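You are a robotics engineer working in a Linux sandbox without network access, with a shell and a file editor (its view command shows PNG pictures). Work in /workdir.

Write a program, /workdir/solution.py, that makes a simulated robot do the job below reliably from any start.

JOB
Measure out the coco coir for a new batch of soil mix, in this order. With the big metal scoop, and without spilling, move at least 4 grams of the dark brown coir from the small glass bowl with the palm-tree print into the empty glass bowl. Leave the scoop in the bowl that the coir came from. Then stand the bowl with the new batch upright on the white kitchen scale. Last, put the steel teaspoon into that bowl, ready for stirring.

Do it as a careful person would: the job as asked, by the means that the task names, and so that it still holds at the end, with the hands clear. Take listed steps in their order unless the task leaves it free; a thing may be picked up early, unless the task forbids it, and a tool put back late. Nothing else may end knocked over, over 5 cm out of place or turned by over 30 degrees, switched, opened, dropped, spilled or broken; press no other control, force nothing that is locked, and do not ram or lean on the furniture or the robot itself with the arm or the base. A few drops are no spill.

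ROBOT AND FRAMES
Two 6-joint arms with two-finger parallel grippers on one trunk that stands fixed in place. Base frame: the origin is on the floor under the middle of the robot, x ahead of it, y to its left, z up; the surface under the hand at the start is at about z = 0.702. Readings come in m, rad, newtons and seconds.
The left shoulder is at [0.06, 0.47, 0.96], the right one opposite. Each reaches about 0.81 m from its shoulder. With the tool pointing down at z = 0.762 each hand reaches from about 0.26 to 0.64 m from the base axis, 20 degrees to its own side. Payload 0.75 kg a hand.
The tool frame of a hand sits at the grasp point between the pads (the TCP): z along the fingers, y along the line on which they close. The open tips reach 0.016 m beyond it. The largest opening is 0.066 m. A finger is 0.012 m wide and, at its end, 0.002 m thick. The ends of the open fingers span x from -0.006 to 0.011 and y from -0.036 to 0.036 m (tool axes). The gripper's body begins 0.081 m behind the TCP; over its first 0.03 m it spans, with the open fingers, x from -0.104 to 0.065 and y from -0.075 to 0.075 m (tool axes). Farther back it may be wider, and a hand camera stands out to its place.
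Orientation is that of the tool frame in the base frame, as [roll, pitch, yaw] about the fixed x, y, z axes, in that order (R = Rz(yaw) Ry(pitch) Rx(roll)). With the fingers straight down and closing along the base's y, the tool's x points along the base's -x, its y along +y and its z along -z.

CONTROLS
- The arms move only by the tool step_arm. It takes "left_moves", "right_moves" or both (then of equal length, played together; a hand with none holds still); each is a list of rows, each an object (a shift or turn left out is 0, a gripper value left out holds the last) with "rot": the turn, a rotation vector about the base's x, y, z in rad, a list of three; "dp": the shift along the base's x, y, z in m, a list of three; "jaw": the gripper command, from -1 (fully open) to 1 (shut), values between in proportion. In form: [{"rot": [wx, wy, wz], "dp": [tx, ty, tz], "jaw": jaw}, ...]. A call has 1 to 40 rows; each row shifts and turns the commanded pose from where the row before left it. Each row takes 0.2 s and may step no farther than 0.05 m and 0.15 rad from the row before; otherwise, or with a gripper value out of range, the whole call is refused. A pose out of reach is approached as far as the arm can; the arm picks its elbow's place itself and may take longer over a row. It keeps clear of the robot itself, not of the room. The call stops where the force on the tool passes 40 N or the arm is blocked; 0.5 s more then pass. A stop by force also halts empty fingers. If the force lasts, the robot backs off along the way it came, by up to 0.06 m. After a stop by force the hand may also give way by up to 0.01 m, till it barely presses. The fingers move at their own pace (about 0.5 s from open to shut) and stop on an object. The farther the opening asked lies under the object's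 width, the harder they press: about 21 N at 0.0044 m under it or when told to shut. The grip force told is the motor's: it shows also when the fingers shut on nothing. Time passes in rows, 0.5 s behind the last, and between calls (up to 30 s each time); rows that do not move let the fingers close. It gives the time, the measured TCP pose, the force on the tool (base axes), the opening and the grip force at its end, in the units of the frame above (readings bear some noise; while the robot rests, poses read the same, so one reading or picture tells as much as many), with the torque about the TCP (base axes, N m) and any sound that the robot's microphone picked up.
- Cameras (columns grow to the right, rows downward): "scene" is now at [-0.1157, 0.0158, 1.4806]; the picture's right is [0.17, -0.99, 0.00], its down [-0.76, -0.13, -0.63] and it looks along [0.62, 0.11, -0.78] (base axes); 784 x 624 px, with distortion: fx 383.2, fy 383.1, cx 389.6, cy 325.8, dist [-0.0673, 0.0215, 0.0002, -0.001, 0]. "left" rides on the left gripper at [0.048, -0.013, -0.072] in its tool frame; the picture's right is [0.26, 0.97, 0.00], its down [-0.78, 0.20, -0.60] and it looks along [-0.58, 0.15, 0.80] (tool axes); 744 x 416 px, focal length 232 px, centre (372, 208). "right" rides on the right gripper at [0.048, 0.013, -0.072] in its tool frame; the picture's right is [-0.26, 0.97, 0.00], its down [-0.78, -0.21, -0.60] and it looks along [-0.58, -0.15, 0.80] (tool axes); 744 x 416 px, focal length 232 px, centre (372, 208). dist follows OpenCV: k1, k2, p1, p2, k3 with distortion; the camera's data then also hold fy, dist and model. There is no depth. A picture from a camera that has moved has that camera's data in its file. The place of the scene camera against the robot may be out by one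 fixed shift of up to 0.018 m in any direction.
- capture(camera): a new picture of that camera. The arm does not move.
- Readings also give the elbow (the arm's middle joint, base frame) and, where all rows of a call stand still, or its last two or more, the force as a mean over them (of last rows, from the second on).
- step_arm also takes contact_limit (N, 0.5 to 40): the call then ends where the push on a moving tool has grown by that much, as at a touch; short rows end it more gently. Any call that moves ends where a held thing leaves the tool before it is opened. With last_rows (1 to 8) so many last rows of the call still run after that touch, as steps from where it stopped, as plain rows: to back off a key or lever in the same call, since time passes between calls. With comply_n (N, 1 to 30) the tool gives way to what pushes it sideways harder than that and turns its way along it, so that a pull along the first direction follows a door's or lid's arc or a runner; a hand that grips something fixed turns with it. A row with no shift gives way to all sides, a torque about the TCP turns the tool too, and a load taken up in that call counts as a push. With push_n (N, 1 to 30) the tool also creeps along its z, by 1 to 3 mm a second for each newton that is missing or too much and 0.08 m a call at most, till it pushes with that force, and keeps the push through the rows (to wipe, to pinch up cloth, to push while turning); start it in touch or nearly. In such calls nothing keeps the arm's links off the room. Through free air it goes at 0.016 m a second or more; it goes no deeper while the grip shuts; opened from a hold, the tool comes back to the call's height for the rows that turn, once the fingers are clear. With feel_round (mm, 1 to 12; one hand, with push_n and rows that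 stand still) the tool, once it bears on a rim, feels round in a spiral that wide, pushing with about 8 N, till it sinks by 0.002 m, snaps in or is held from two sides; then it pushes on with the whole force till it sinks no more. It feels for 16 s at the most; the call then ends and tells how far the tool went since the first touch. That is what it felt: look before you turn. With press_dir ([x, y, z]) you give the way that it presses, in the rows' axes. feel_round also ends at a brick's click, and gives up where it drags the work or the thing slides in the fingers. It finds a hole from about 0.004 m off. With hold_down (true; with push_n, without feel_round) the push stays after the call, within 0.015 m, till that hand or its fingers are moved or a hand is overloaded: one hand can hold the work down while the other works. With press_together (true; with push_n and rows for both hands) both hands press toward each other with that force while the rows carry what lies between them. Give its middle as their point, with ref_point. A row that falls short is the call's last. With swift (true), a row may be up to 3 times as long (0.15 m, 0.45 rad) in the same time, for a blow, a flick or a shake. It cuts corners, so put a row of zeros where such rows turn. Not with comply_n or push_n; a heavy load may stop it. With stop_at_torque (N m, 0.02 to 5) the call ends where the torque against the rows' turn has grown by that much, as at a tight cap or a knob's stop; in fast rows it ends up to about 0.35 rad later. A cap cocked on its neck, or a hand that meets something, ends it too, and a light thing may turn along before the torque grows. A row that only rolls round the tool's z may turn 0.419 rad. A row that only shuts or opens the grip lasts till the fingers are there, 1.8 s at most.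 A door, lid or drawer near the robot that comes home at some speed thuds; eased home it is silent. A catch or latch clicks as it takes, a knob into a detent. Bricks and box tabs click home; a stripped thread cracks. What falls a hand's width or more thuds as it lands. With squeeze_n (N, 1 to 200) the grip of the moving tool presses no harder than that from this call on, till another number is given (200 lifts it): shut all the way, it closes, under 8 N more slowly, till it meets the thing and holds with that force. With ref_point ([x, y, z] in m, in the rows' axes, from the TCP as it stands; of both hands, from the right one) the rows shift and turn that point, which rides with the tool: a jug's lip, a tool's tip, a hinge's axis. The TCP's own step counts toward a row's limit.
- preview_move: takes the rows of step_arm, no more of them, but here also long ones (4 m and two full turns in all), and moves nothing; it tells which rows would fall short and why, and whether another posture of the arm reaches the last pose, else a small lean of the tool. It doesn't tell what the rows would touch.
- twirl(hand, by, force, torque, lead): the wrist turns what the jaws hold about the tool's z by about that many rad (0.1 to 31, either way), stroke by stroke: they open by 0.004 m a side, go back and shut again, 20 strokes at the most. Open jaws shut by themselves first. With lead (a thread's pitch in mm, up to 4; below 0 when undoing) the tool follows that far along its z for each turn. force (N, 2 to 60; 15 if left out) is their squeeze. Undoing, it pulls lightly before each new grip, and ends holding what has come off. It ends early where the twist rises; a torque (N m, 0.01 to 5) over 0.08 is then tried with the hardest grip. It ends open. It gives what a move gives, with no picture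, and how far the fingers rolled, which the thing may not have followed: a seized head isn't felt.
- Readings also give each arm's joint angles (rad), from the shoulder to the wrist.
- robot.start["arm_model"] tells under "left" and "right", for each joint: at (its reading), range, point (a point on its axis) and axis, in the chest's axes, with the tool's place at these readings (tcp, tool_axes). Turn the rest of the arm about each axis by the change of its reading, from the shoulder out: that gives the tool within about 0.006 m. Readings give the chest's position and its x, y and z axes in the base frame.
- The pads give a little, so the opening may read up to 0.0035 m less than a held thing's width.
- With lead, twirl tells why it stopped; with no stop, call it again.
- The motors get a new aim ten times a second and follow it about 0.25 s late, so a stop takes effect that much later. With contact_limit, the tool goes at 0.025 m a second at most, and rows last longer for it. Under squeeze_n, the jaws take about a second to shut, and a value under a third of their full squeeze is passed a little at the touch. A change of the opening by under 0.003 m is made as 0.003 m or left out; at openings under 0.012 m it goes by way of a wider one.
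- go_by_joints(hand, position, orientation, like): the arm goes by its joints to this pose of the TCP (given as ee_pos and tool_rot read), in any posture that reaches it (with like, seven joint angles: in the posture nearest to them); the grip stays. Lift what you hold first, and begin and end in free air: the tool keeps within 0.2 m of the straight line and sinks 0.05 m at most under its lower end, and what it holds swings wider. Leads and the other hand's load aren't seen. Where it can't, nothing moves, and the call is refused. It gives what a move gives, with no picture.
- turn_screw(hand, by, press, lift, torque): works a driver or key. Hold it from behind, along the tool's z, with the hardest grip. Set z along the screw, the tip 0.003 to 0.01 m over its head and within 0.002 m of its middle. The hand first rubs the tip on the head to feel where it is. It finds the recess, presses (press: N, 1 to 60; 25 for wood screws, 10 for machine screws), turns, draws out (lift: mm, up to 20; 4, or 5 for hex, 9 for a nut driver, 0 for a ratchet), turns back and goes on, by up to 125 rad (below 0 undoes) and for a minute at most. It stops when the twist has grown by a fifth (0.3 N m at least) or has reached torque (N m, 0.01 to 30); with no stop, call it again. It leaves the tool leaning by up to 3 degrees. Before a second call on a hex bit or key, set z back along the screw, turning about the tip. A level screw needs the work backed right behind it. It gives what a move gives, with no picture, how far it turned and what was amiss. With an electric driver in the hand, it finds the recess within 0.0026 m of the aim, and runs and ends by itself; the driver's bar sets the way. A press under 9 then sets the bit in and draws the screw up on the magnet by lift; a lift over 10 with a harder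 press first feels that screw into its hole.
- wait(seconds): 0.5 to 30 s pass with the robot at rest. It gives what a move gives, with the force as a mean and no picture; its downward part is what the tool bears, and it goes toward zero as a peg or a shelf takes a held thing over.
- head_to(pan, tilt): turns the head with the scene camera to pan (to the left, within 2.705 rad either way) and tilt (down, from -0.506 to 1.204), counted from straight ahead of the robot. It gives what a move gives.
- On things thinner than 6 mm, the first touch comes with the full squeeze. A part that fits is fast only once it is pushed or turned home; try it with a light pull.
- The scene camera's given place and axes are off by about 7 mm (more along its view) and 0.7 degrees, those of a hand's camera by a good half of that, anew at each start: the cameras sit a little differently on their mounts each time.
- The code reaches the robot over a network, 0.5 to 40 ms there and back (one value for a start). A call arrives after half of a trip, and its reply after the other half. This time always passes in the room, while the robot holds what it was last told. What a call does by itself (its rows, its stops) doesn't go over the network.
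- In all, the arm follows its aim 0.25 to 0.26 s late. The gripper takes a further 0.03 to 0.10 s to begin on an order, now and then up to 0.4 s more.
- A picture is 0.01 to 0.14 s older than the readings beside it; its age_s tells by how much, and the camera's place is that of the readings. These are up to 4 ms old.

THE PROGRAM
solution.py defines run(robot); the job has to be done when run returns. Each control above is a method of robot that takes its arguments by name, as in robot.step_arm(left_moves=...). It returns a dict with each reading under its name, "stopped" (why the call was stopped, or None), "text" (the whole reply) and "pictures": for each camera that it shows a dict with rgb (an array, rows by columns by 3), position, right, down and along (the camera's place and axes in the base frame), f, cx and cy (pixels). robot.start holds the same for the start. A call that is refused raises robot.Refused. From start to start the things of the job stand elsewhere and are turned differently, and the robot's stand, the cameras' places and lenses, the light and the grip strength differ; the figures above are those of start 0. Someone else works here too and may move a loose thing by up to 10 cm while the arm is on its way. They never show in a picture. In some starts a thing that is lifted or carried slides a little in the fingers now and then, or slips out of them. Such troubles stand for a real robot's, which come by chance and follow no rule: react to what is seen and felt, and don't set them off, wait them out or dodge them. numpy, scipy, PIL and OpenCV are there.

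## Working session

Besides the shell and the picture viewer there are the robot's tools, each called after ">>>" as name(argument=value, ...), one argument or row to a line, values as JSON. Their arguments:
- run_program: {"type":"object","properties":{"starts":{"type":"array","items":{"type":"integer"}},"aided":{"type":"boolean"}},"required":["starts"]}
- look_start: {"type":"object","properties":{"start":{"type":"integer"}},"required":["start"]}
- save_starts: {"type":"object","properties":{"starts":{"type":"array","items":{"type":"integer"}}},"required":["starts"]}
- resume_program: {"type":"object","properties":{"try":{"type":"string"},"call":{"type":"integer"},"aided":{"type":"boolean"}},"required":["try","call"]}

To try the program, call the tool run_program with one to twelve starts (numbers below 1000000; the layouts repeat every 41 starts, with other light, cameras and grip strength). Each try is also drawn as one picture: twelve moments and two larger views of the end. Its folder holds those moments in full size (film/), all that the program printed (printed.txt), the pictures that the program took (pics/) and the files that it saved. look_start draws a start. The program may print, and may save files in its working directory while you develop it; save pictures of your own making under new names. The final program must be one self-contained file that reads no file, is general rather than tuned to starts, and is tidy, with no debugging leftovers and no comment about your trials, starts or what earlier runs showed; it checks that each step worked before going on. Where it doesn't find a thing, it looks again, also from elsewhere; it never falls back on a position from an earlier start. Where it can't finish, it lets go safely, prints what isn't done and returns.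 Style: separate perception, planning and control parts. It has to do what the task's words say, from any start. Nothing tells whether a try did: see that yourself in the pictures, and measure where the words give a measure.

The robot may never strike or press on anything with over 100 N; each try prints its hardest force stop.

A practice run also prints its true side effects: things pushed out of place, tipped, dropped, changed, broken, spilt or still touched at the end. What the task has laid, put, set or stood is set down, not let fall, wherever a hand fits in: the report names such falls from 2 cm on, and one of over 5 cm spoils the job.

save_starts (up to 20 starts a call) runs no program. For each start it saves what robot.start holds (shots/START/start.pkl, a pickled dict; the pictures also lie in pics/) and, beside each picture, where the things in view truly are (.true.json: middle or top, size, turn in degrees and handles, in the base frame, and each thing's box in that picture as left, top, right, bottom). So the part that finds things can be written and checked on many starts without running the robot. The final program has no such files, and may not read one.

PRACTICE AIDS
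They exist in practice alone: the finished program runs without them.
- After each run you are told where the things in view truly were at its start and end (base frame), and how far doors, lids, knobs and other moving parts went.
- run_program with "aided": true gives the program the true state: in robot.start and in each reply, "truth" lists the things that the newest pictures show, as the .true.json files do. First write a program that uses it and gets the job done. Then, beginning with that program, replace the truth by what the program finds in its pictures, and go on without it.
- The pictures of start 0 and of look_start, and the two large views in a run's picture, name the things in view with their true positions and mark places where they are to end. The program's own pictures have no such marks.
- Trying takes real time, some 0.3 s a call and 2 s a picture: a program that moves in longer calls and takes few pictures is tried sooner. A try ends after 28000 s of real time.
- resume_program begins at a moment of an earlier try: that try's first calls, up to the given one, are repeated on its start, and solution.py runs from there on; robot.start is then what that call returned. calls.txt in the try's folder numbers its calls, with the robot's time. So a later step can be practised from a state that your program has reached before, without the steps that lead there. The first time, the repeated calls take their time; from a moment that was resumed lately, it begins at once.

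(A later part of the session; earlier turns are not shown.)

```bash
cd /workdir; cat > dev/mont.py <<'E'
import sys, cv2, numpy as np
def montage(ims, cols, out, scale=1.0, labels=None):
    ims=[cv2.resize(i,None,fx=scale,fy=scale,interpolation=cv2.INTER_AREA if scale<1 else cv2.INTER_CUBIC) if scale!=1 else i.copy() for i in ims]
    h=max(i.shape[0] for i in ims); w=max(i.shape[1] for i in ims)
    rows=(len(ims)+cols-1)//cols
    M=np.zeros((rows*h,cols*w,3),np.uint8)
    for k,i in enumerate(ims):
        if i.ndim==2: i=cv2.cvtColor(i,cv2.COLOR_GRAY2BGR)
        if labels is not None: cv2.putText(i,str(labels[k]),(3,14),0,0.5,(0,255,255),1)
        M[(k//cols)*h:(k//cols)*h+i.shape[0],(k%cols)*w:(k%cols)*w+i.shape[1]]=i
    cv2.imwrite(out,M)
if __name__=='__main__':
    out,cols,scale=sys.argv[1],int(sys.argv[2]),float(sys.argv[3])
    montage([cv2.imread(f) for f in sys.argv[4:]],cols,out,scale,[f.split('/')[-1] for f in sys.argv[4:]])
E
python3 dev/mont.py view/m1.png 2 1 shots/{1,2,7,10}/pics/000_scene.png
python3 dev/mont.py view/m2.png 2 1 shots/{1,2,7,10}/pics/000_right.png shots/{1,2}/pics/000_left.png
```

```text
(no output)
```

View /workdir/view/m1.png

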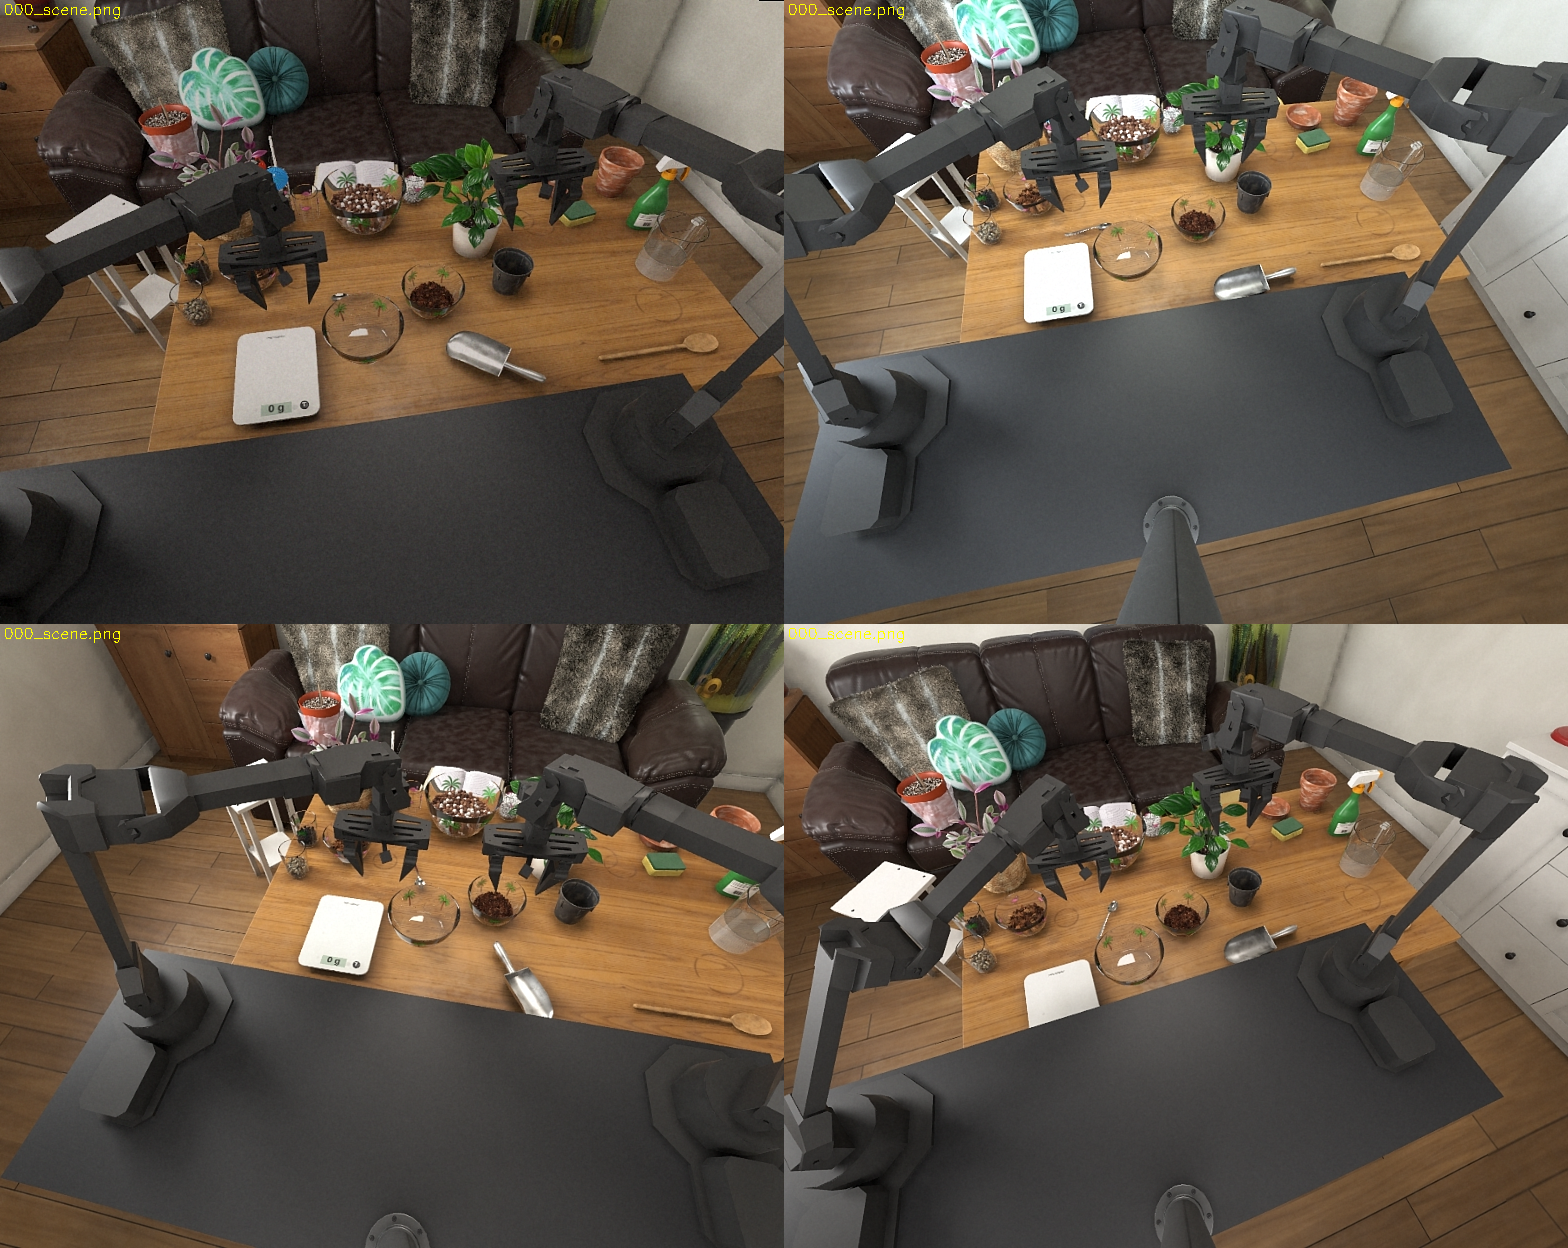

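View /workdir/view/m2.png

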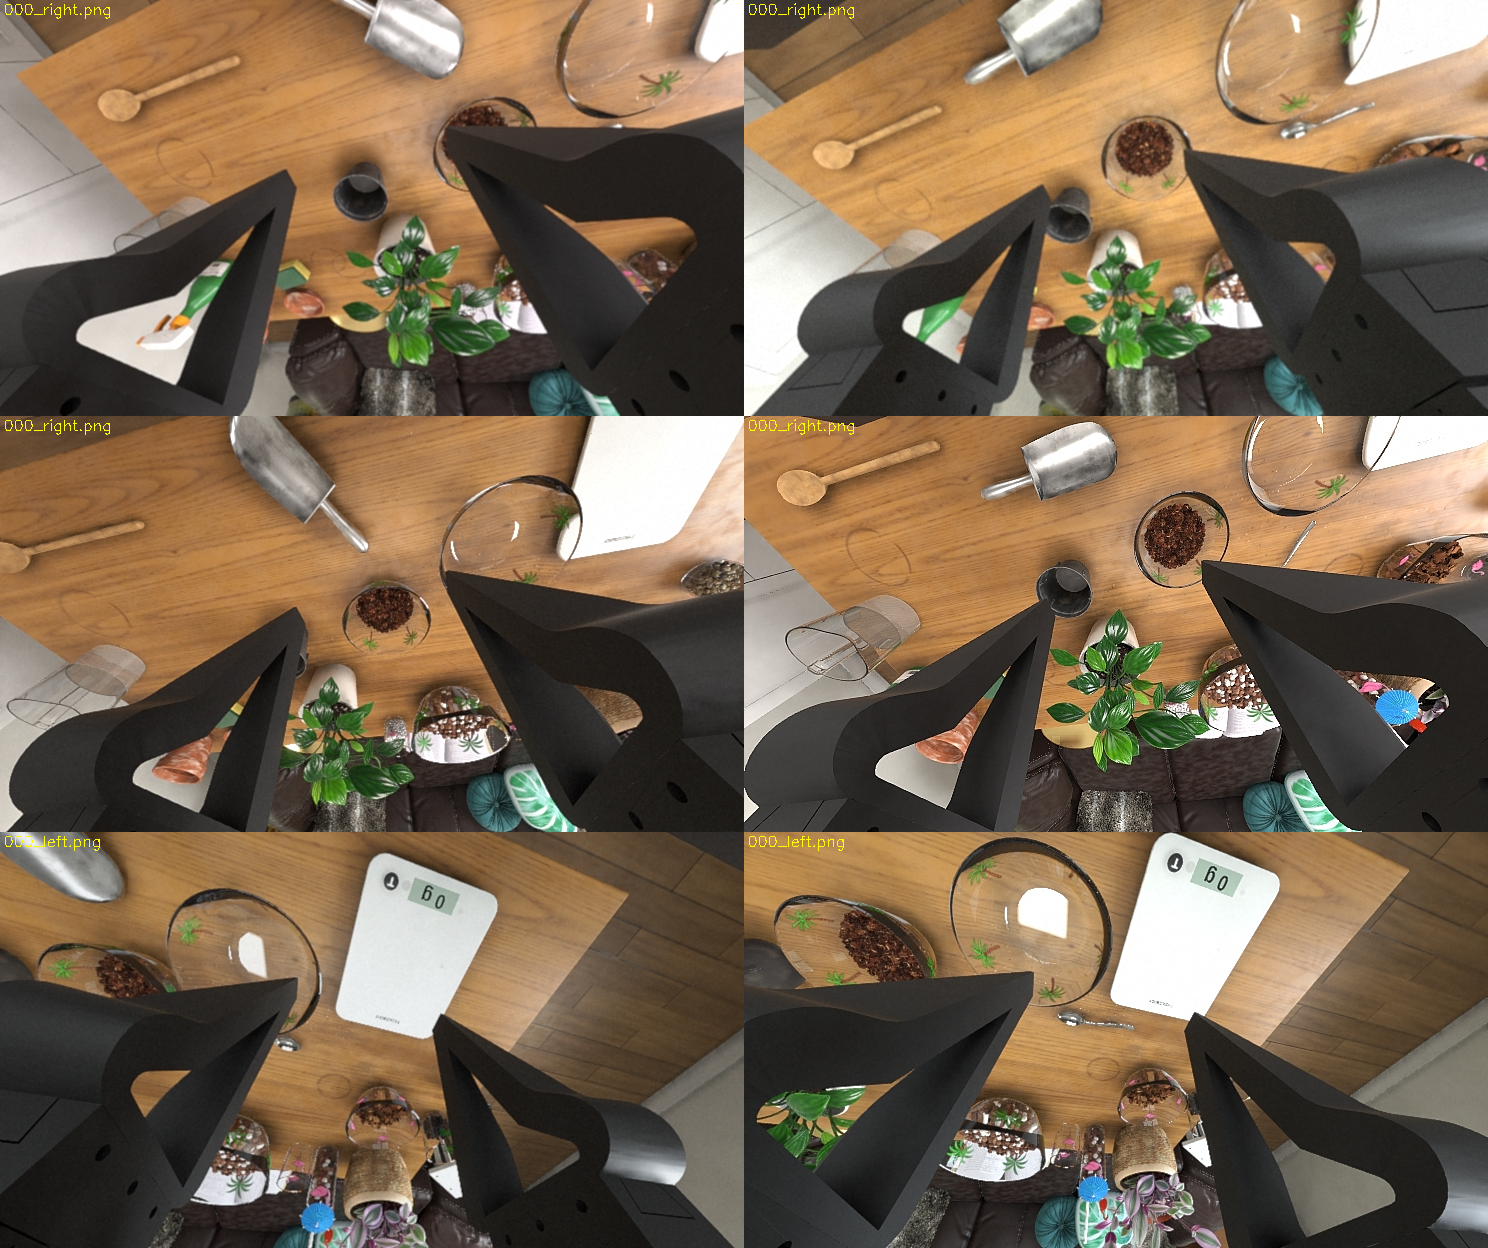

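```bash
cd /workdir; cat > solution.py <<'E'
import numpy as np, os, sys, json, pickle, time
from scipy.spatial.transform import Rotation as Rot

def rpy(a): return Rot.from_euler('xyz', a).as_matrix()
def tool_R(z, x):
    z=np.array(z,float); z/=np.linalg.norm(z); x=np.array(x,float); x-=z*(x@z); x/=np.linalg.norm(x)
    return np.column_stack([x,np.cross(z,x),z])

def run(robot):
    print(os.getcwd(), os.listdir('.'), sys.path)
    print([a for a in dir(robot) if not a.startswith('_')])
    s=robot.start
    print(s.keys()); print(s.get('truth'))
    cmd={h:[np.array(s[h+'_ee_pos']), rpy(s[h+'_tool_rot'])] for h in ('left','right')}
    log=[]
    def go(h,p,R,jaw=None):
        p0,R0=cmd[h]
        d=np.array(p)-p0; w=Rot.from_matrix(R@R0.T).as_rotvec()
        n=int(max(np.linalg.norm(d)/0.03,np.linalg.norm(w)/0.1))+1
        rows=[dict(dp=list(d/n),rot=list(w/n)) for _ in range(n)]
        if jaw is not None: rows[0]['jaw']=jaw
        t=time.time()
        r=robot.step_arm(**{h+'_moves':rows})
        cmd[h]=[np.array(p),R]
        print('---',h,p,n,time.time()-t,list(r['pictures']));print(r['text'])
        print('err',np.array(r[h+'_ee_pos'])-p, np.degrees(Rot.from_matrix(rpy(r[h+'_tool_rot'])@R.T).as_rotvec()))
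        log.append(r)
        return r
    go('left',[0.3,0.3,1.0],tool_R([0,0,-1],[-1,0,0]))
    r=go('right',[0.42,-0.08,0.86],tool_R([0,0,-1],[-1,0,0]))
    print(r.keys(), r.get('truth'))
    t=time.time(); r=robot.capture(camera='right'); print(time.time()-t, r.keys(), r['text']); log.append(r)
    r=go('right',[0.25,-0.16,0.82],tool_R([0,0,-1],[-1,0,0]))
    log.append(robot.capture(camera='right'))
    r=robot.preview_move(right_moves=[dict(dp=[0.5,0,0])]); print(r)
    r=robot.head_to(pan=0.0,tilt=1.0); print(r['text'], list(r['pictures']))
    pickle.dump(log,open('log.pkl','wb'))
E
```

```text
(no output)
```

>>> run_program(
  starts=[0],
  aided=true,
)

```text
start 0: the program ran to its end; ended at 7 s after 7 calls; force stops 0; side effects: none; picture: runs/004_start0/film.png
truly, at the start (base frame, m): flour scoop middle [0.262, -0.164, 0.723], turned 142.0 degrees; small palm-print bowl middle [0.46, -0.07, 0.738], turned -90.0 degrees; medium palm-print bowl middle [0.37, 0.1, 0.742], turned -90.0 degrees; kitchen scale pan top [0.338, 0.29, 0.72], turned -90.0 degrees; teaspoon middle [0.554, 0.096, 0.709], turned 19.0 degrees; kitchen scale tare button middle [0.234, 0.235, 0.721], slid to -0.0 (shut 0.0, open 0.002); kitchen scale middle [0.32, 0.29, 0.711], turned -90.0 degrees; small nursery pot middle [0.495, -0.27, 0.744], turned -90.0 degrees
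truly, at the end (base frame, m): flour scoop middle [0.262, -0.164, 0.723], turned 142.0 degrees; small palm-print bowl middle [0.46, -0.07, 0.738], turned -90.0 degrees; medium palm-print bowl middle [0.37, 0.1, 0.742], turned -90.0 degrees; kitchen scale pan top [0.338, 0.29, 0.72], turned -90.0 degrees; teaspoon middle [0.554, 0.096, 0.709], turned 19.0 degrees; small nursery pot middle [0.495, -0.27, 0.744], turned -90.0 degrees; kitchen scale middle [0.32, 0.29, 0.711], turned -90.0 degrees; kitchen scale tare button middle [0.234, 0.235, 0.721], slid to -0.0 (shut 0.0, open 0.002); plain glass tumbler middle [0.515, 0.475, 0.745], turned -20.0 degrees; potted climbing plant middle [0.69, -0.22, 0.815], turned -90.0 degrees; small flamingo bowl middle [0.61, 0.345, 0.738], turned -35.0 degrees; wooden spoon middle [0.25, -0.55, 0.71], turned -90.0 degrees
truly, parts that move: kitchen scale tare button slides from 0 (shut) to 2 (open) mm: -0 at the start, -0 to -0 on the way, -0 at the end
3], 'handles': [[0.21, -0.125, 0.727]]}, {'name': 'small palm-print bowl', 'centre': [0.46, -0.07, 0.738], 'size': [0.144, 0.144, 0.073], 'yaw': -90.0, 'tilt': 0, 'foot_top_z': [0.702, 0.775]}, {'name': 'medium palm-print bowl', 'centre': [0.37, 0.1, 0.742], 'size': [0.17, 0.17, 0.081], 'yaw': -90.0, 'tilt': 0, 'foot_top_z': [0.702, 0.783]}, {'name': 'kitchen scale pan', 'top': [0.338, 0.29, 0.72], 'size': [0.146, 0.14], 'yaw': -90.0}, {'name': 'teaspoon', 'centre': [0.554, 0.096, 0.709], 'size': [0.14, 0.029, 0.014], 'yaw': 19.0, 'tilt': 0, 'foot_top_z': [0.702, 0.716], 'handles': [[0.536, 0.089, 0.709]]}, {'name': 'small nursery pot', 'centre': [0.495, -0.27, 0.744], 'size': [0.095, 0.095, 0.085], 'yaw': -90.0, 'tilt': 0, 'foot_top_z': [0.702, 0.787]}, {'name': 'kitchen scale',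 'centre': [0.32, 0.29, 0.711], 'size': [0.17, 0.22, 0.018], 'yaw': -90.0, 'tilt': 0, 'foot_top_z': [0.702, 0.72]}, {'name': 'kitchen scale tare button', 'centre': [0.234, 0.235, 0.721], 'handles': [[0.234, 0.235, 0.723]], 'moves': 'slides', 'axis': [0.0, 0.0, -1.0], 'now': -0.0, 'shut_open': [0.0, 0.002]}, {'name': 'plain glass tumbler', 'centre': [0.515, 0.475, 0.745], 'size': [0.073, 0.071, 0.085], 'yaw': -20.0, 'tilt': 0, 'foot_top_z': [0.702, 0.787]}, {'name': 'potted climbing plant', 'centre': [0.69, -0.22, 0.815], 'size': [0.302, 0.312, 0.226], 'yaw': -90.0, 'tilt': 0, 'foot_top_z': [0.702, 0.928]}, {'name': 'small flamingo bowl', 'centre': [0.61, 0.345, 0.738], 'size': [0.144, 0.144, 0.073], 'yaw': -35.0, 'tilt': 0, 'foot_top_z': [0.702, 0.775]}, {'name': 'wooden spoon', 'centre': [0.25, -0.55, 0.71], 'size': [0.299, 0.048, 0.016], 'yaw': -90.0, 'tilt': 0, 'foot_top_z': [0.702, 0.718], 'handles': [[0.25, -0.491, 0.708]]}], 'pictures': {}}
clock: 7.2
left_ee_pos: [0.2996, 0.3005, 0.9998]
left_tool_rot: [-3.141, -0.01, -3.141]
left_contact_force: [8.9, -6.7, 2.5]
left_ft_torque: [0.22, 0.24, -0.04]
left_opening: 0.0659
left_gripper_force: 0.0
left_joint angles: [0.611, -0.188, 0.0, 1.981, 0.007, 1.358, 0.609]
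left_elbow: [0.0619, 0.469, 1.266]
right_ee_pos: [0.2473, -0.1661, 0.815]
right_tool_rot: [-3.124, -0.01, -3.14]
right_contact_force: [8.6, 12.9, -5.5]
right_ft_torque: [-0.31, 0.23, 0.04]
right_opening: 0.0659
right_gripper_force: 0.0
right_joint angles: [1.018, 0.312, 0.0, 2.044, 0.002, 0.806, 1.014]
right_elbow: [0.138, -0.3431, 1.227]
chest position: [0.0, 0.0001, 0.96]
chest axes: [[1.0, 0.0, 0.0], [0.0, 1.0, 0.0], [0.0, 0.0, 1.0]]
head pan, tilt: [0.002, 0.998] []
```

```bash
cd /workdir; ls -R runs/004_start0; cat runs/004_start0/calls.txt; cut -c1-600 runs/004_start0/printed.txt | grep -v -E "chest|elbow|opening|gripper_force" | head -90
```

```text
runs/004_start0:
calls.txt
film
film.png
log.pkl
pics
printed.txt
solution.py

runs/004_start0/film:
00_0s.png
01_0s.png
02_0s.png
03_6s.png
04_6s.png
05_6s.png
06_6s.png
07_6s.png
08_6s.png
09_7s.png
10_7s.png
11_7s.png

runs/004_start0/pics:
000_left.json
000_left.png
000_right.json
000_right.png
000_scene.json
000_scene.png
003_right.json
003_right.png
006_right.json
006_right.png
1 1.9 s step_arm
2 4.2 s step_arm
3 4.2 s capture
4 6.1 s step_arm
5 6.1 s capture
6 6.1 s preview_move
7 7.2 s head_to
['Refused', 'start']
[{'name': 'flour scoop', 'centre': [0.262, -0.164, 0.723], 'size': [0.219, 0.075, 0.041], 'yaw': 142.0, 'tilt': 0, 'foot_top_z': [0.702, 0.743], 'handles': [[0.21, -0.125, 0.727]]}, {'name': 'small palm-print bowl', 'centre': [0.46, -0.07, 0.738], 'size': [0.144, 0.144, 0.073], 'yaw': -90.0, 'tilt': 0, 'foot_top_z': [0.702, 0.775]}, {'name': 'medium palm-print bowl', 'centre': [0.37, 0.1, 0.742], 'size': [0.17, 0.17, 0.081], 'yaw': -90.0, 'tilt': 0, 'foot_top_z': [0.702, 0.783]}, {'name': 'kitchen scale pan', 'top': [0.338, 0.29, 0.72], 'size': [0.146, 0.14], 'yaw': -90.0}, {'name': 'teaspoon'
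--- left [0.3, 0.3, 1.0] 6 2.038559675216675 []
clock: 1.9
left_ee_pos: [0.3002, 0.2999, 1.0006]
left_tool_rot: [3.14, -0.009, -3.141]
left_contact_force: [11.1, -8.6, 5.4]
left_ft_torque: [0.25, 0.27, 0.01]
left_joint angles: [0.614, -0.185, 0.0, 1.976, 0.003, 1.36, 0.613]
right_ee_pos: [0.2779, -0.0833, 1.078]
right_tool_rot: [-3.133, -0.005, -3.138]
right_contact_force: [4.4, 7.1, 5.6]
right_ft_torque: [-0.25, 0.26, 0.05]
right_joint angles: [1.058, 0.318, 0.0, 1.08, 0.002, 1.754, 1.054]
left joints allow a turn about the tool's z of: [3.665, -2.443]
head pan, tilt: [0.171, 0.888]
err [ 2.e-04 -1.e-04  6.e-04] [0.09109891 0.51568893 0.03354568]
--- right [0.42, -0.08, 0.86] 9 1.9592382907867432 []
clock: 4.2
left_ee_pos: [0.2998, 0.3003, 1.0]
left_tool_rot: [-3.141, -0.01, -3.141]
left_contact_force: [9.7, -8.3, 3.5]
left_ft_torque: [0.31, 0.25, 0.01]
left_joint angles: [0.611, -0.187, 0.0, 1.979, 0.007, 1.358, 0.609]
right_ee_pos: [0.4146, -0.0847, 0.8627]
right_tool_rot: [-3.138, -0.005, 3.14]
right_contact_force: [-14.5, -15.8, 1.1]
right_ft_torque: [-0.37, 0.19, -0.01]
right_joint angles: [0.826, 0.698, 0.0, 1.175, 0.002, 1.276, 0.827]
right joints allow a turn about the tool's z of: [2.094, -3.84]
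head pan, tilt: [0.171, 0.888]
err [-0.0054 -0.0047  0.0027] [-0.20561528  0.28664245 -0.09073743]
0.6131784915924072 dict_keys(['stopped', 'text', 'taken', 'truth', 'pictures']) taken
--- right [0.25, -0.16, 0.82] 7 2.0131723880767822 []
clock: 6.1
left_ee_pos: [0.2996, 0.3004, 0.9998]
left_tool_rot: [-3.141, -0.01, -3.141]
left_contact_force: [8.8, -7.4, 3.0]
left_ft_torque: [0.32, 0.23, 0.02]
left_joint angles: [0.611, -0.187, 0.0, 1.981, 0.007, 1.358, 0.609]
right_ee_pos: [0.2485, -0.1648, 0.8158]
right_tool_rot: [-3.126, -0.01, -3.14]
right_contact_force: [8.2, 13.1, -6.0]
right_ft_torque: [-0.33, 0.17, 0.03]
right_joint angles: [1.018, 0.316, 0.0, 2.037, 0.002, 0.81, 1.014]
right joints allow a turn about the tool's z of: [1.92, -4.014]
head pan, tilt: [0.171, 0.888]
err [-0.0015 -0.0048 -0.0042] [-0.89384187  0.57223464  0.09571669]
{'stopped': None, 'text': 'right hand would fall short: row 1 (row 1: joint 2 at its end (1 is at the shoulder); short by 0.169 m and 0.0 rad; no clear posture reaches the last pose from here)', 'right hand would fall short': 'row 1 (row 1: joint 2 at its end (1 is at the shoulder); short by 0.169 m and 0.0 rad; no clear posture reaches the last pose from here)', 'truth': [{'name': 'flour scoop', 'centre': [0.262, -0.164, 0.723], 'size': [0.219, 0.075, 0.041], 'yaw': 142.0, 'tilt': 0, 'foot_top_z': [0.702, 0.743], 'handles': [[0.21, -0.125, 0.727]]}, {'name': 'small palm-print bowl', 'centre':
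clock: 7.2
left_ee_pos: [0.2996, 0.3005, 0.9998]
left_tool_rot: [-3.141, -0.01, -3.141]
left_contact_force: [8.9, -6.7, 2.5]
left_ft_torque: [0.22, 0.24, -0.04]
left_joint angles: [0.611, -0.188, 0.0, 1.981, 0.007, 1.358, 0.609]
right_ee_pos: [0.2473, -0.1661, 0.815]
right_tool_rot: [-3.124, -0.01, -3.14]
right_contact_force: [8.6, 12.9, -5.5]
right_ft_torque: [-0.31, 0.23, 0.04]
right_joint angles: [1.018, 0.312, 0.0, 2.044, 0.002, 0.806, 1.014]
head pan, tilt: [0.002, 0.998] []
```

View /workdir/runs/004_start0/film.png

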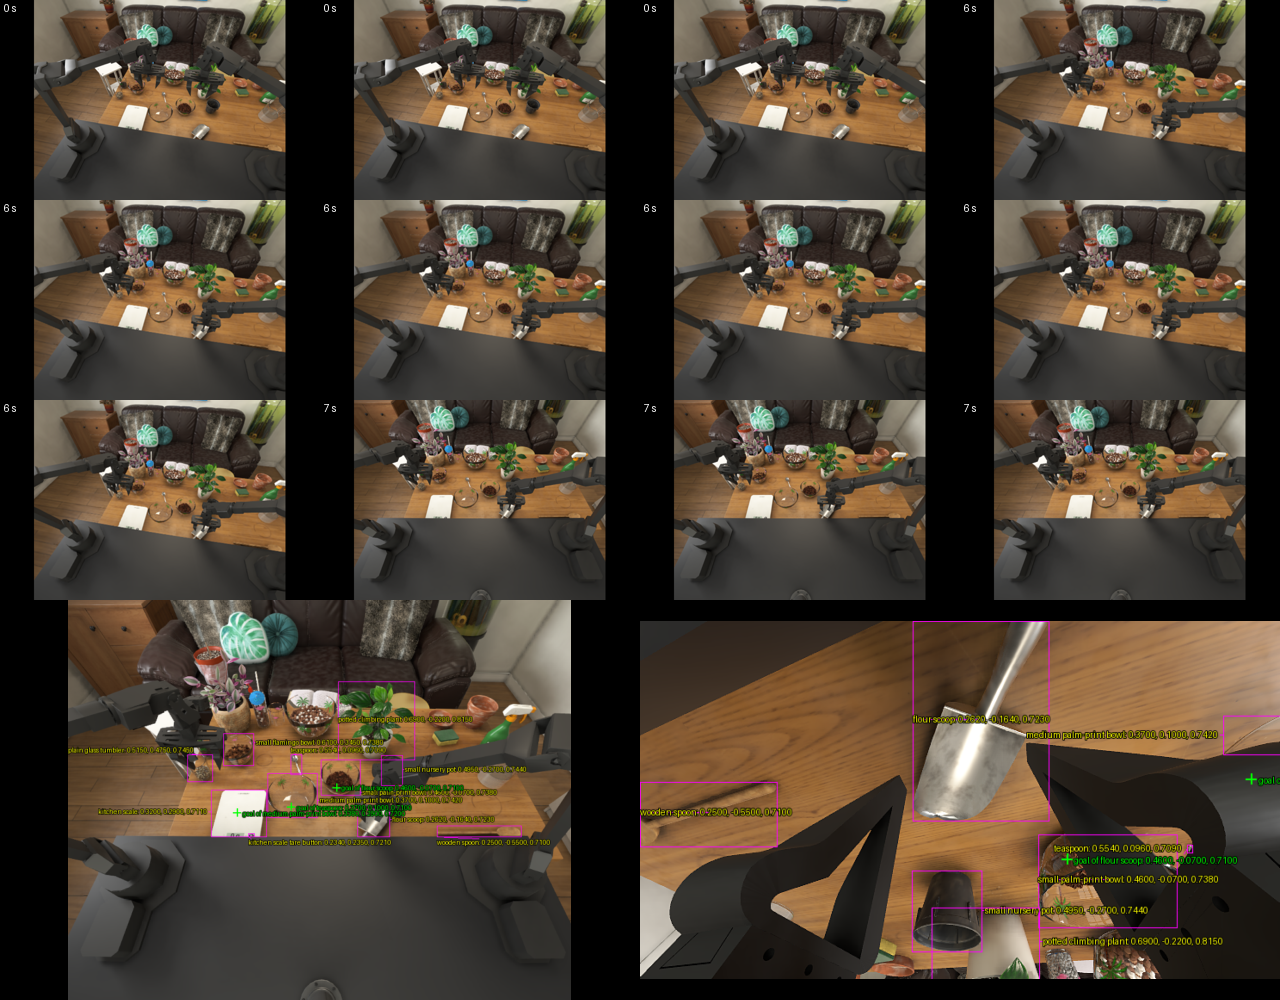

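```bash
cd /workdir; python3 dev/mont.py view/m1.png 1 2 runs/004_start0/pics/003_right.png runs/004_start0/pics/006_right.png; python3 -c "
import pickle
L=pickle.load(open('runs/004_start0/log.pkl','rb'))
print(L[1].keys()); print(L[2]['truth'][:3]); print({k:v for k,v in L[2]['pictures']['right'].items() if k!='rgb'})"
```

```text
dict_keys(['stopped', 'text', 'clock', 'left_ee_pos', 'left_tool_rot', 'left_contact_force', 'left_ft_torque', 'left_opening', 'left_gripper_force', 'left_joint angles', 'left_elbow', 'right_ee_pos', 'right_tool_rot', 'right_contact_force', 'right_ft_torque', 'right_opening', 'right_gripper_force', 'right_joint angles', 'right_elbow', "right joints allow a turn about the tool's z of", 'chest position', 'chest axes', 'head pan, tilt', 'truth', 'pictures'])
[{'name': 'flour scoop', 'centre': [0.262, -0.164, 0.723], 'size': [0.219, 0.075, 0.041], 'yaw': 142.0, 'tilt': 0, 'foot_top_z': [0.702, 0.743], 'handles': [[0.21, -0.125, 0.727]]}, {'name': 'small palm-print bowl', 'centre': [0.46, -0.07, 0.738], 'size': [0.144, 0.144, 0.073], 'yaw': -90.0, 'tilt': 0, 'foot_top_z': [0.702, 0.775]}, {'name': 'medium palm-print bowl', 'centre': [0.37, 0.1, 0.742], 'size': [0.17, 0.17, 0.081], 'yaw': -90.0, 'tilt': 0, 'foot_top_z': [0.702, 0.783]}]
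{'position': array([ 0.3663, -0.0709,  0.9353]), 'right': array([ 0.2588,  0.966 , -0.0043]), 'down': array([ 0.7789, -0.2061,  0.5923]), 'along': array([ 0.5712, -0.1567, -0.8057]), 'f': 231.5, 'cx': 372.0, 'cy': 208.0, 'age_s': 0.047}
```

View /workdir/view/m1.png

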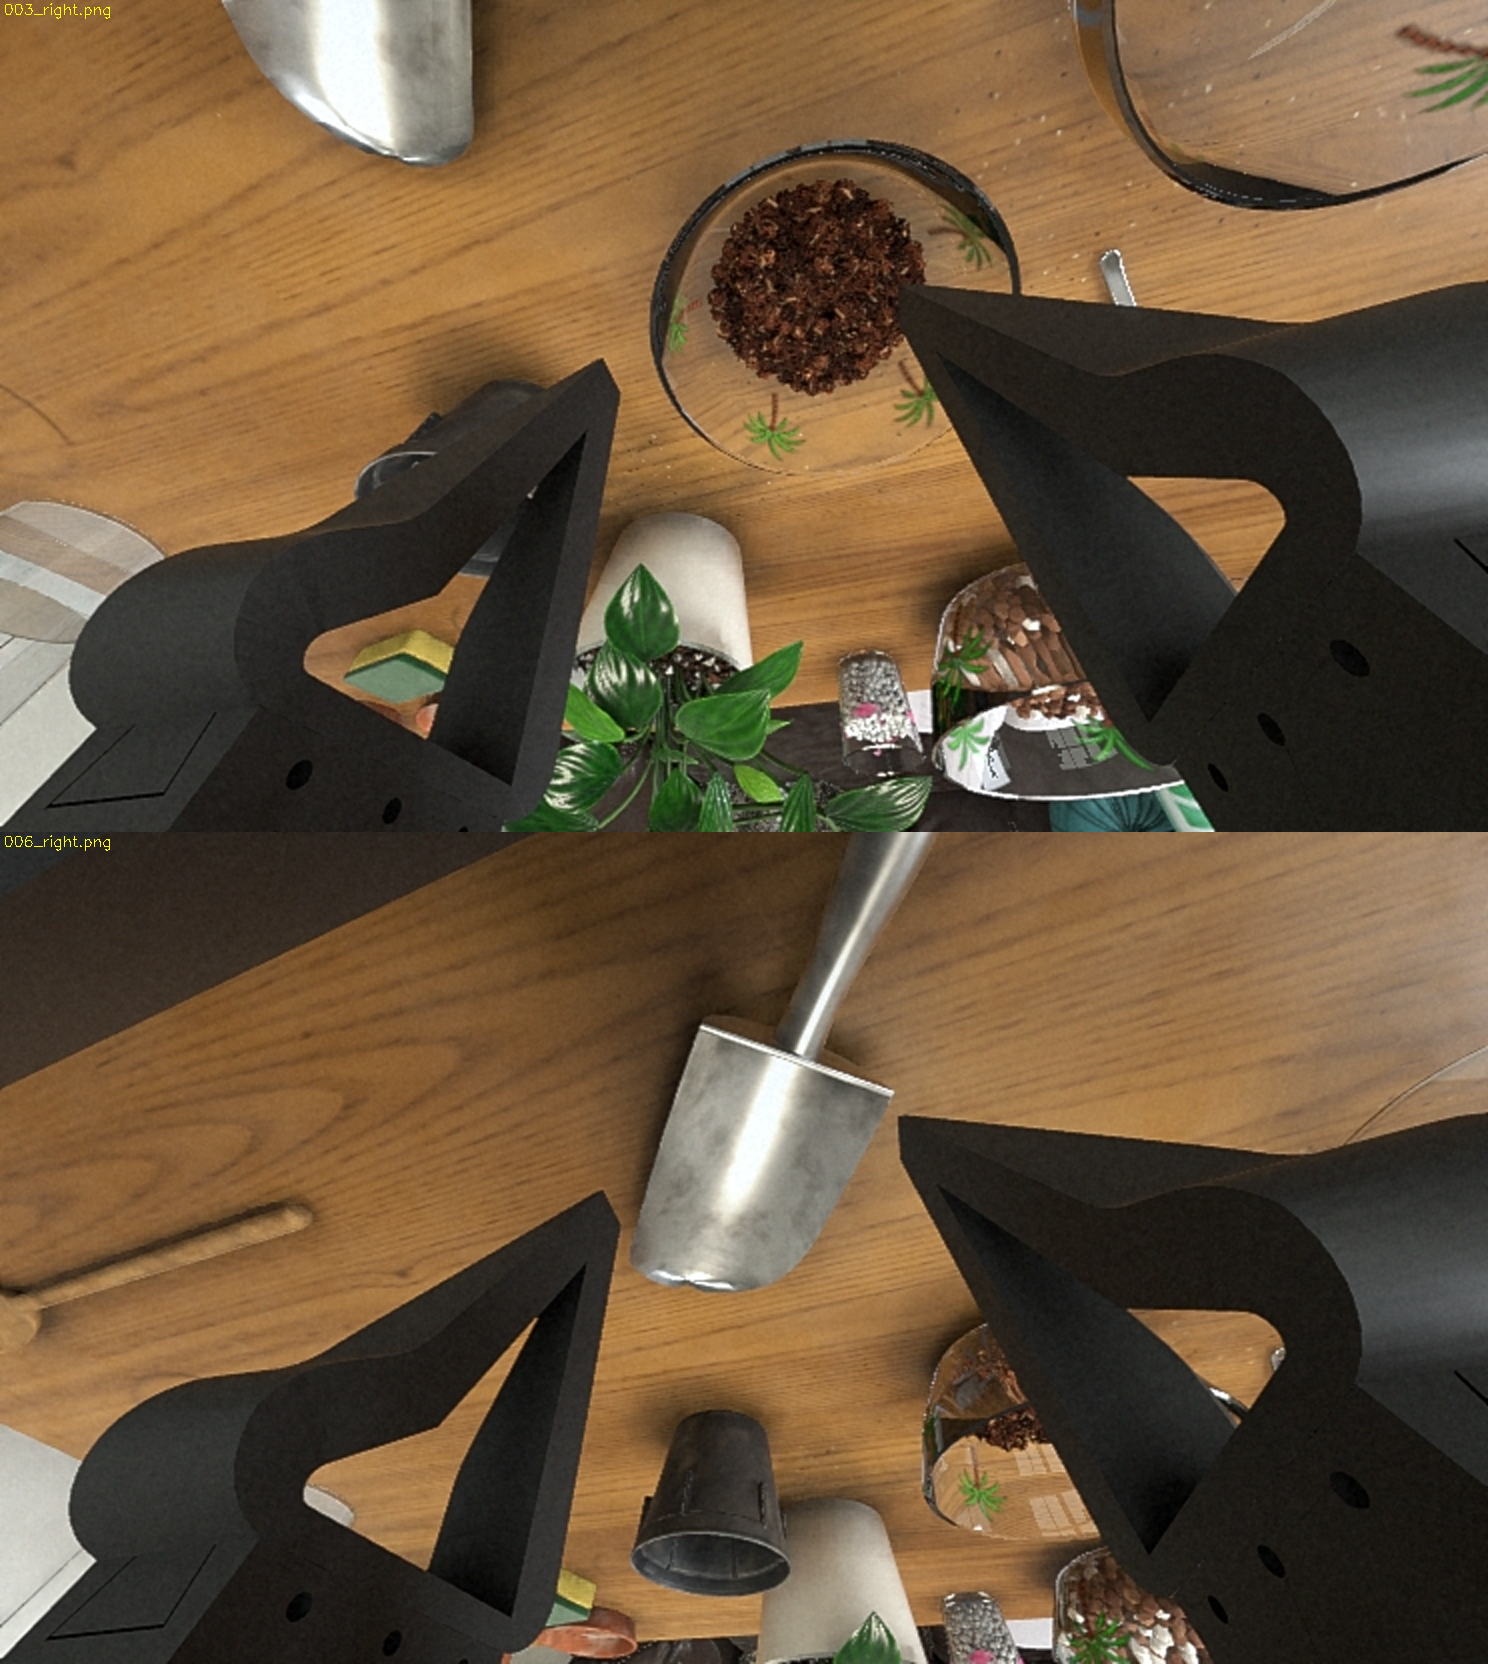

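```bash
cd /workdir; cat > dev/lib.py <<'E'
import numpy as np, cv2, pickle, time
from scipy.spatial.transform import Rotation as Rot
UP=np.array([0,0,1.0])
def unit(v): v=np.asarray(v,float); return v/np.linalg.norm(v)
def rpy(a): return Rot.from_euler('xyz', a).as_matrix()
def rexp(w): return Rot.from_rotvec(w).as_matrix()
def rlog(R): return Rot.from_matrix(R).as_rotvec()
def Rz(a): return rexp([0,0,a])
def Ry(a): return rexp([0,a,0])
def Rx(a): return rexp([a,0,0])
def tool_R(z, x):
    z=unit(z); x=np.array(x,float); x=unit(x-z*(x@z))
    return np.column_stack([x,np.cross(z,x),z])
def wrap(a): return (a+np.pi)%(2*np.pi)-np.pi
L1,L2,L3,A1=0.30594,0.3,0.1997,0.1974
LO=np.array([-3.054,-1.815,0.035,-3.054,-1.8326,-3.054]); HI=np.array([3.054,1.2217,3.1067,3.054,2.199,3.054])
def shoulder(h): return np.array([0.06,0.47 if h=='left' else -0.47,0.96])
def sgn(h): return -1 if h=='left' else 1
def q6(r,h): q=r[h+'_joint angles']; return np.array(q[:2]+q[3:])
def fk(h,q,frames=False):
    s=sgn(h); R0=Rz(s*q[0]); S=shoulder(h)
    R1=R0@Ry(q[1]); E=S+R1@Ry(A1)@[0,0,L1]
    R2=R1@Ry(q[2]); W=E+R2@[0,0,L2]
    R3=R2@Rz(s*q[3]); R4=R3@Ry(q[4]); R5=R4@Rz(s*q[5])
    p=W+R5@[0,0,L3]
    if frames: return p,R5,[S,S,E,W,W,W],[s*UP,R0[:,1],R1[:,1],s*R2[:,2],R3[:,1],s*R4[:,2]]
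    return p,R5
def ik(h,p,R,flip=False):
    s=sgn(h); d=p-R[:,2]*L3-shoulder(h); r=np.hypot(d[0],d[1]); D=np.linalg.norm(d)
    if D>L1+L2-1e-4: return None
    az=np.arctan2(d[1],d[0]); el=np.arctan2(r,d[2])
    a=np.arccos((L1**2+D**2-L2**2)/(2*L1*D)); b=np.arccos((L2**2+D**2-L1**2)/(2*L2*D))
    q1=el-a-A1; q2=el+b-q1
    M=(Rz(az)@Ry(q1+q2)).T@R
    q4=np.arccos(np.clip(M[2,2],-1,1)); q3=np.arctan2(M[1,2],M[0,2]); q5=np.arctan2(M[2,1],-M[2,0])
    if flip: q3,q4,q5=wrap(q3+np.pi),-q4,wrap(q5+np.pi)
    return np.array([s*az,q1,q2,s*q3,q4,s*q5])
def margin(q): return -1 if q is None else min((q-LO).min(),(HI-q).min())
class Cam:
    def __init__(s,d):
        s.rgb=d.get('rgb'); s.p=np.array(d['position'],float)
        R=np.column_stack([d['right'],d['down'],d['along']]); u,_,vt=np.linalg.svd(R); s.R=u@vt
        s.K=np.array([[d['f'],0,d['cx']],[0,d.get('fy',d['f']),d['cy']],[0,0,1.]]); s.dist=np.array(d.get('dist',np.zeros(5)),float)
    def proj(s,P):
        P=np.asarray(P,float); c=(P-s.p)@s.R; z=np.maximum(c[...,2],1e-6); x,y=c[...,0]/z,c[...,1]/z
        if s.dist.any():
            k1,k2,p1,p2,k3=s.dist; r2=np.minimum(x*x+y*y,3.0); g=1+r2*(k1+r2*(k2+r2*k3))
            x,y=x*g+2*p1*x*y+p2*(r2+2*x*x),y*g+p1*(r2+2*y*y)+2*p2*x*y
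        return np.stack([s.K[0,0]*x+s.K[0,2],s.K[1,1]*y+s.K[1,2]],-1)
    def norm(s,uv):
        uv=np.asarray(uv,float); n=cv2.undistortPoints(uv.reshape(-1,1,2),s.K,s.dist).reshape(uv.shape)
        return np.concatenate([n,np.ones(n.shape[:-1]+(1,))],-1)
    def ray(s,uv): return s.norm(uv)@s.R.T
    def on(s,uv,z=0.702):
        d=s.ray(uv); return s.p+d*((z-s.p[2])/d[...,2:3])
    def ortho(s,x0,x1,y0,y1,res,z=0.702,img=None):
        X,Y=np.meshgrid(np.arange(x1,x0,-res),np.arange(y1,y0,-res),indexing='ij')
        uv=s.proj(np.stack([X,Y,np.full_like(X,z)],-1)).astype(np.float32)
        return cv2.remap(s.rgb if img is None else img,uv[...,0],uv[...,1],cv2.INTER_LINEAR)
class Bot:
    def __init__(s,robot):
        s.robot=robot; s.r=robot.start; s.log=[]
        s.cmd={h:s.pose(h) for h in ('left','right')}
    def pose(s,h): return np.array(s.r[h+'_ee_pos']),rpy(s.r[h+'_tool_rot'])
    def rows(s,h,way,v,w):
        p0,R0=s.cmd[h]; rows=[]
        for p,R in way:
            d=np.array(p)-p0; a=rlog(R@R0.T); n=int(max(np.linalg.norm(d)/v,np.linalg.norm(a)/w))+1
            rows+=[dict(dp=list(d/n),rot=list(a/n)) for _ in range(n)]; p0,R0=np.array(p,float),R
        s.cmd[h]=(p0,R0); return rows
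    def path(s,h,way,jaw=None,v=0.03,w=0.1,hold=0,**kw):
        rows=s.rows(h,way,v,w)+[dict(dp=[0,0,0]) for _ in range(hold)]
        if jaw is not None: rows[0]['jaw']=jaw
        for i in range(0,len(rows),40):
            s.r=s.robot.step_arm(**{h+'_moves':rows[i:i+40]},**kw)
            if s.r['stopped']: print('STOPPED',s.r['stopped']); s.cmd[h]=s.pose(h); break
        return s.r
    def go(s,h,p,R,**kw): return s.path(h,[(p,R)],**kw)
    def jaw(s,h,j,n=3,**kw): s.r=s.robot.step_arm(**{h+'_moves':[dict(jaw=j)]*n},**kw); return s.r
    def err(s,h):
        p,R=s.pose(h); return np.round((p-s.cmd[h][0])*1000,1),np.round(np.degrees(rlog(R@s.cmd[h][1].T)),1)
    def snap(s,c,tag=''):
        r=s.robot.capture(camera=c); d=r['pictures'][c]
        s.log.append(dict(cam=c,pic=d,r={k:v for k,v in s.r.items() if k not in('pictures','arm_model')},truth=r.get('truth'),tag=tag,cmd=dict(s.cmd)))
        s.truth={t['name']:t for t in r.get('truth') or []}
        return Cam(d)
    def save(s): pickle.dump(s.log,open('log.pkl','wb'))
E
python3 - <<'E'
import sys; sys.path.insert(0,'/workdir/dev')
from lib import *
for i in (0,1,2):
    s=pickle.load(open(f'/workdir/shots/{i}/start.pkl','rb'))
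    for h in ('left','right'):
        q=q6(s,h); p,R=fk(h,q); print(np.round(p-s[h+'_ee_pos'],4),np.round(rlog(R@rpy(s[h+'_tool_rot']).T),4),np.round(ik(h,p,R)-q,4))
        c=Cam(s['pictures'][h]); Rt=rpy(s[h+'_tool_rot']); print('  cam',np.round(Rt.T@(c.p-s[h+'_ee_pos']),4),np.round(rlog(Rt.T@c.R),4))
    print(s['pictures']['scene']['position'], s['head pan, tilt'])
E
cat > solution.py <<'E'
import sys; sys.path.insert(0,'/workdir/dev')
from lib import *
def run(robot):
    b=Bot(robot); rng=np.random.default_rng(1)
    D=tool_R([0,0,-1],[-1,0,0])
    b.go('left',[0.25,0.5,1.05],D); b.go('right',[0.25,-0.5,1.05],D)
    b.r=robot.head_to(pan=0,tilt=0.85); b.snap('scene')
    for k in range(3):
        b.go('right',*b.cmd['right']); print('zero',b.err('right'))
    for h in ('right','left'):
        s=sgn(h); n=0
        while n<24:
            p=np.array([rng.uniform(0.27,0.48),-s*rng.uniform(-0.05,0.35),rng.uniform(0.86,0.98)])
            t=rng.normal(0,0.4,2); R=rexp([t[0],t[1],0])@Rz(rng.uniform(-1.3,1.3))@D
            q=ik(h,p,R)
            if margin(q)<0.25 or abs(q[3])>1.0 or q[4]<0.5 or np.hypot(*t)>0.75: continue
            p0,R0=b.cmd[h]
            if min(margin(ik(h,p0+(p-p0)*a,rexp(a*rlog(R@R0.T))@R0)) for a in np.linspace(0,1,8))<0.1: continue
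            b.go(h,p,R,v=0.045,w=0.14,hold=2); n+=1
            print(h,np.round(p,3),np.round(q,2),b.err(h),b.r[h+'_contact_force'])
            b.snap(h)
        b.go(h,[0.25,-s*0.5,1.05],D)
    b.save()
E
```

```text
[0.0002 0.0001 0.0002] [ 0.0005  0.0022 -0.0004] [ 0.  0. -0.  0. -0.  0.]
  cam [ 0.0483 -0.0118 -0.0715] [-0.5435 -0.4171  1.2667]
[-0.0001  0.0006 -0.0002] [ 0.0005 -0.0001  0.0007] [ 0. -0.  0. -0. -0.  0.]
  cam [ 0.0485  0.0131 -0.0723] [-0.448  -0.5819  1.7618]
[-0.1157  0.0158  1.4806] [0.171, 0.888]
[-0.0001 -0.0003 -0.0003] [0.0006 0.0022 0.0008] [-0.  0.  0.  0. -0. -0.]
  cam [ 0.0492 -0.0129 -0.0716] [-0.5436 -0.4175  1.2636]
[ 0.0008 -0.0003 -0.0001] [ 0.0002 -0.0003 -0.0008] [ 0. -0.  0.  0. -0.  0.]
  cam [ 0.049   0.0124 -0.0723] [-0.4499 -0.5817  1.7583]
[-0.1174 -0.0139  1.4781] [-0.155, 0.915]
[ 0.0005 -0.0003  0.0002] [-0.0012  0.0016  0.0007] [0. 0. 0. 0. 0. 0.]
  cam [ 0.0492 -0.014  -0.0711] [-0.5436 -0.4183  1.2634]
[ 0.0002  0.0002 -0.0004] [ 0.0009  0.0017 -0.0007] [ 0. -0.  0.  0. -0.  0.]
  cam [ 0.0486  0.0119 -0.0722] [-0.4494 -0.5828  1.7591]
[-0.1365 -0.0133  1.4602] [-0.187, 1.134]
```

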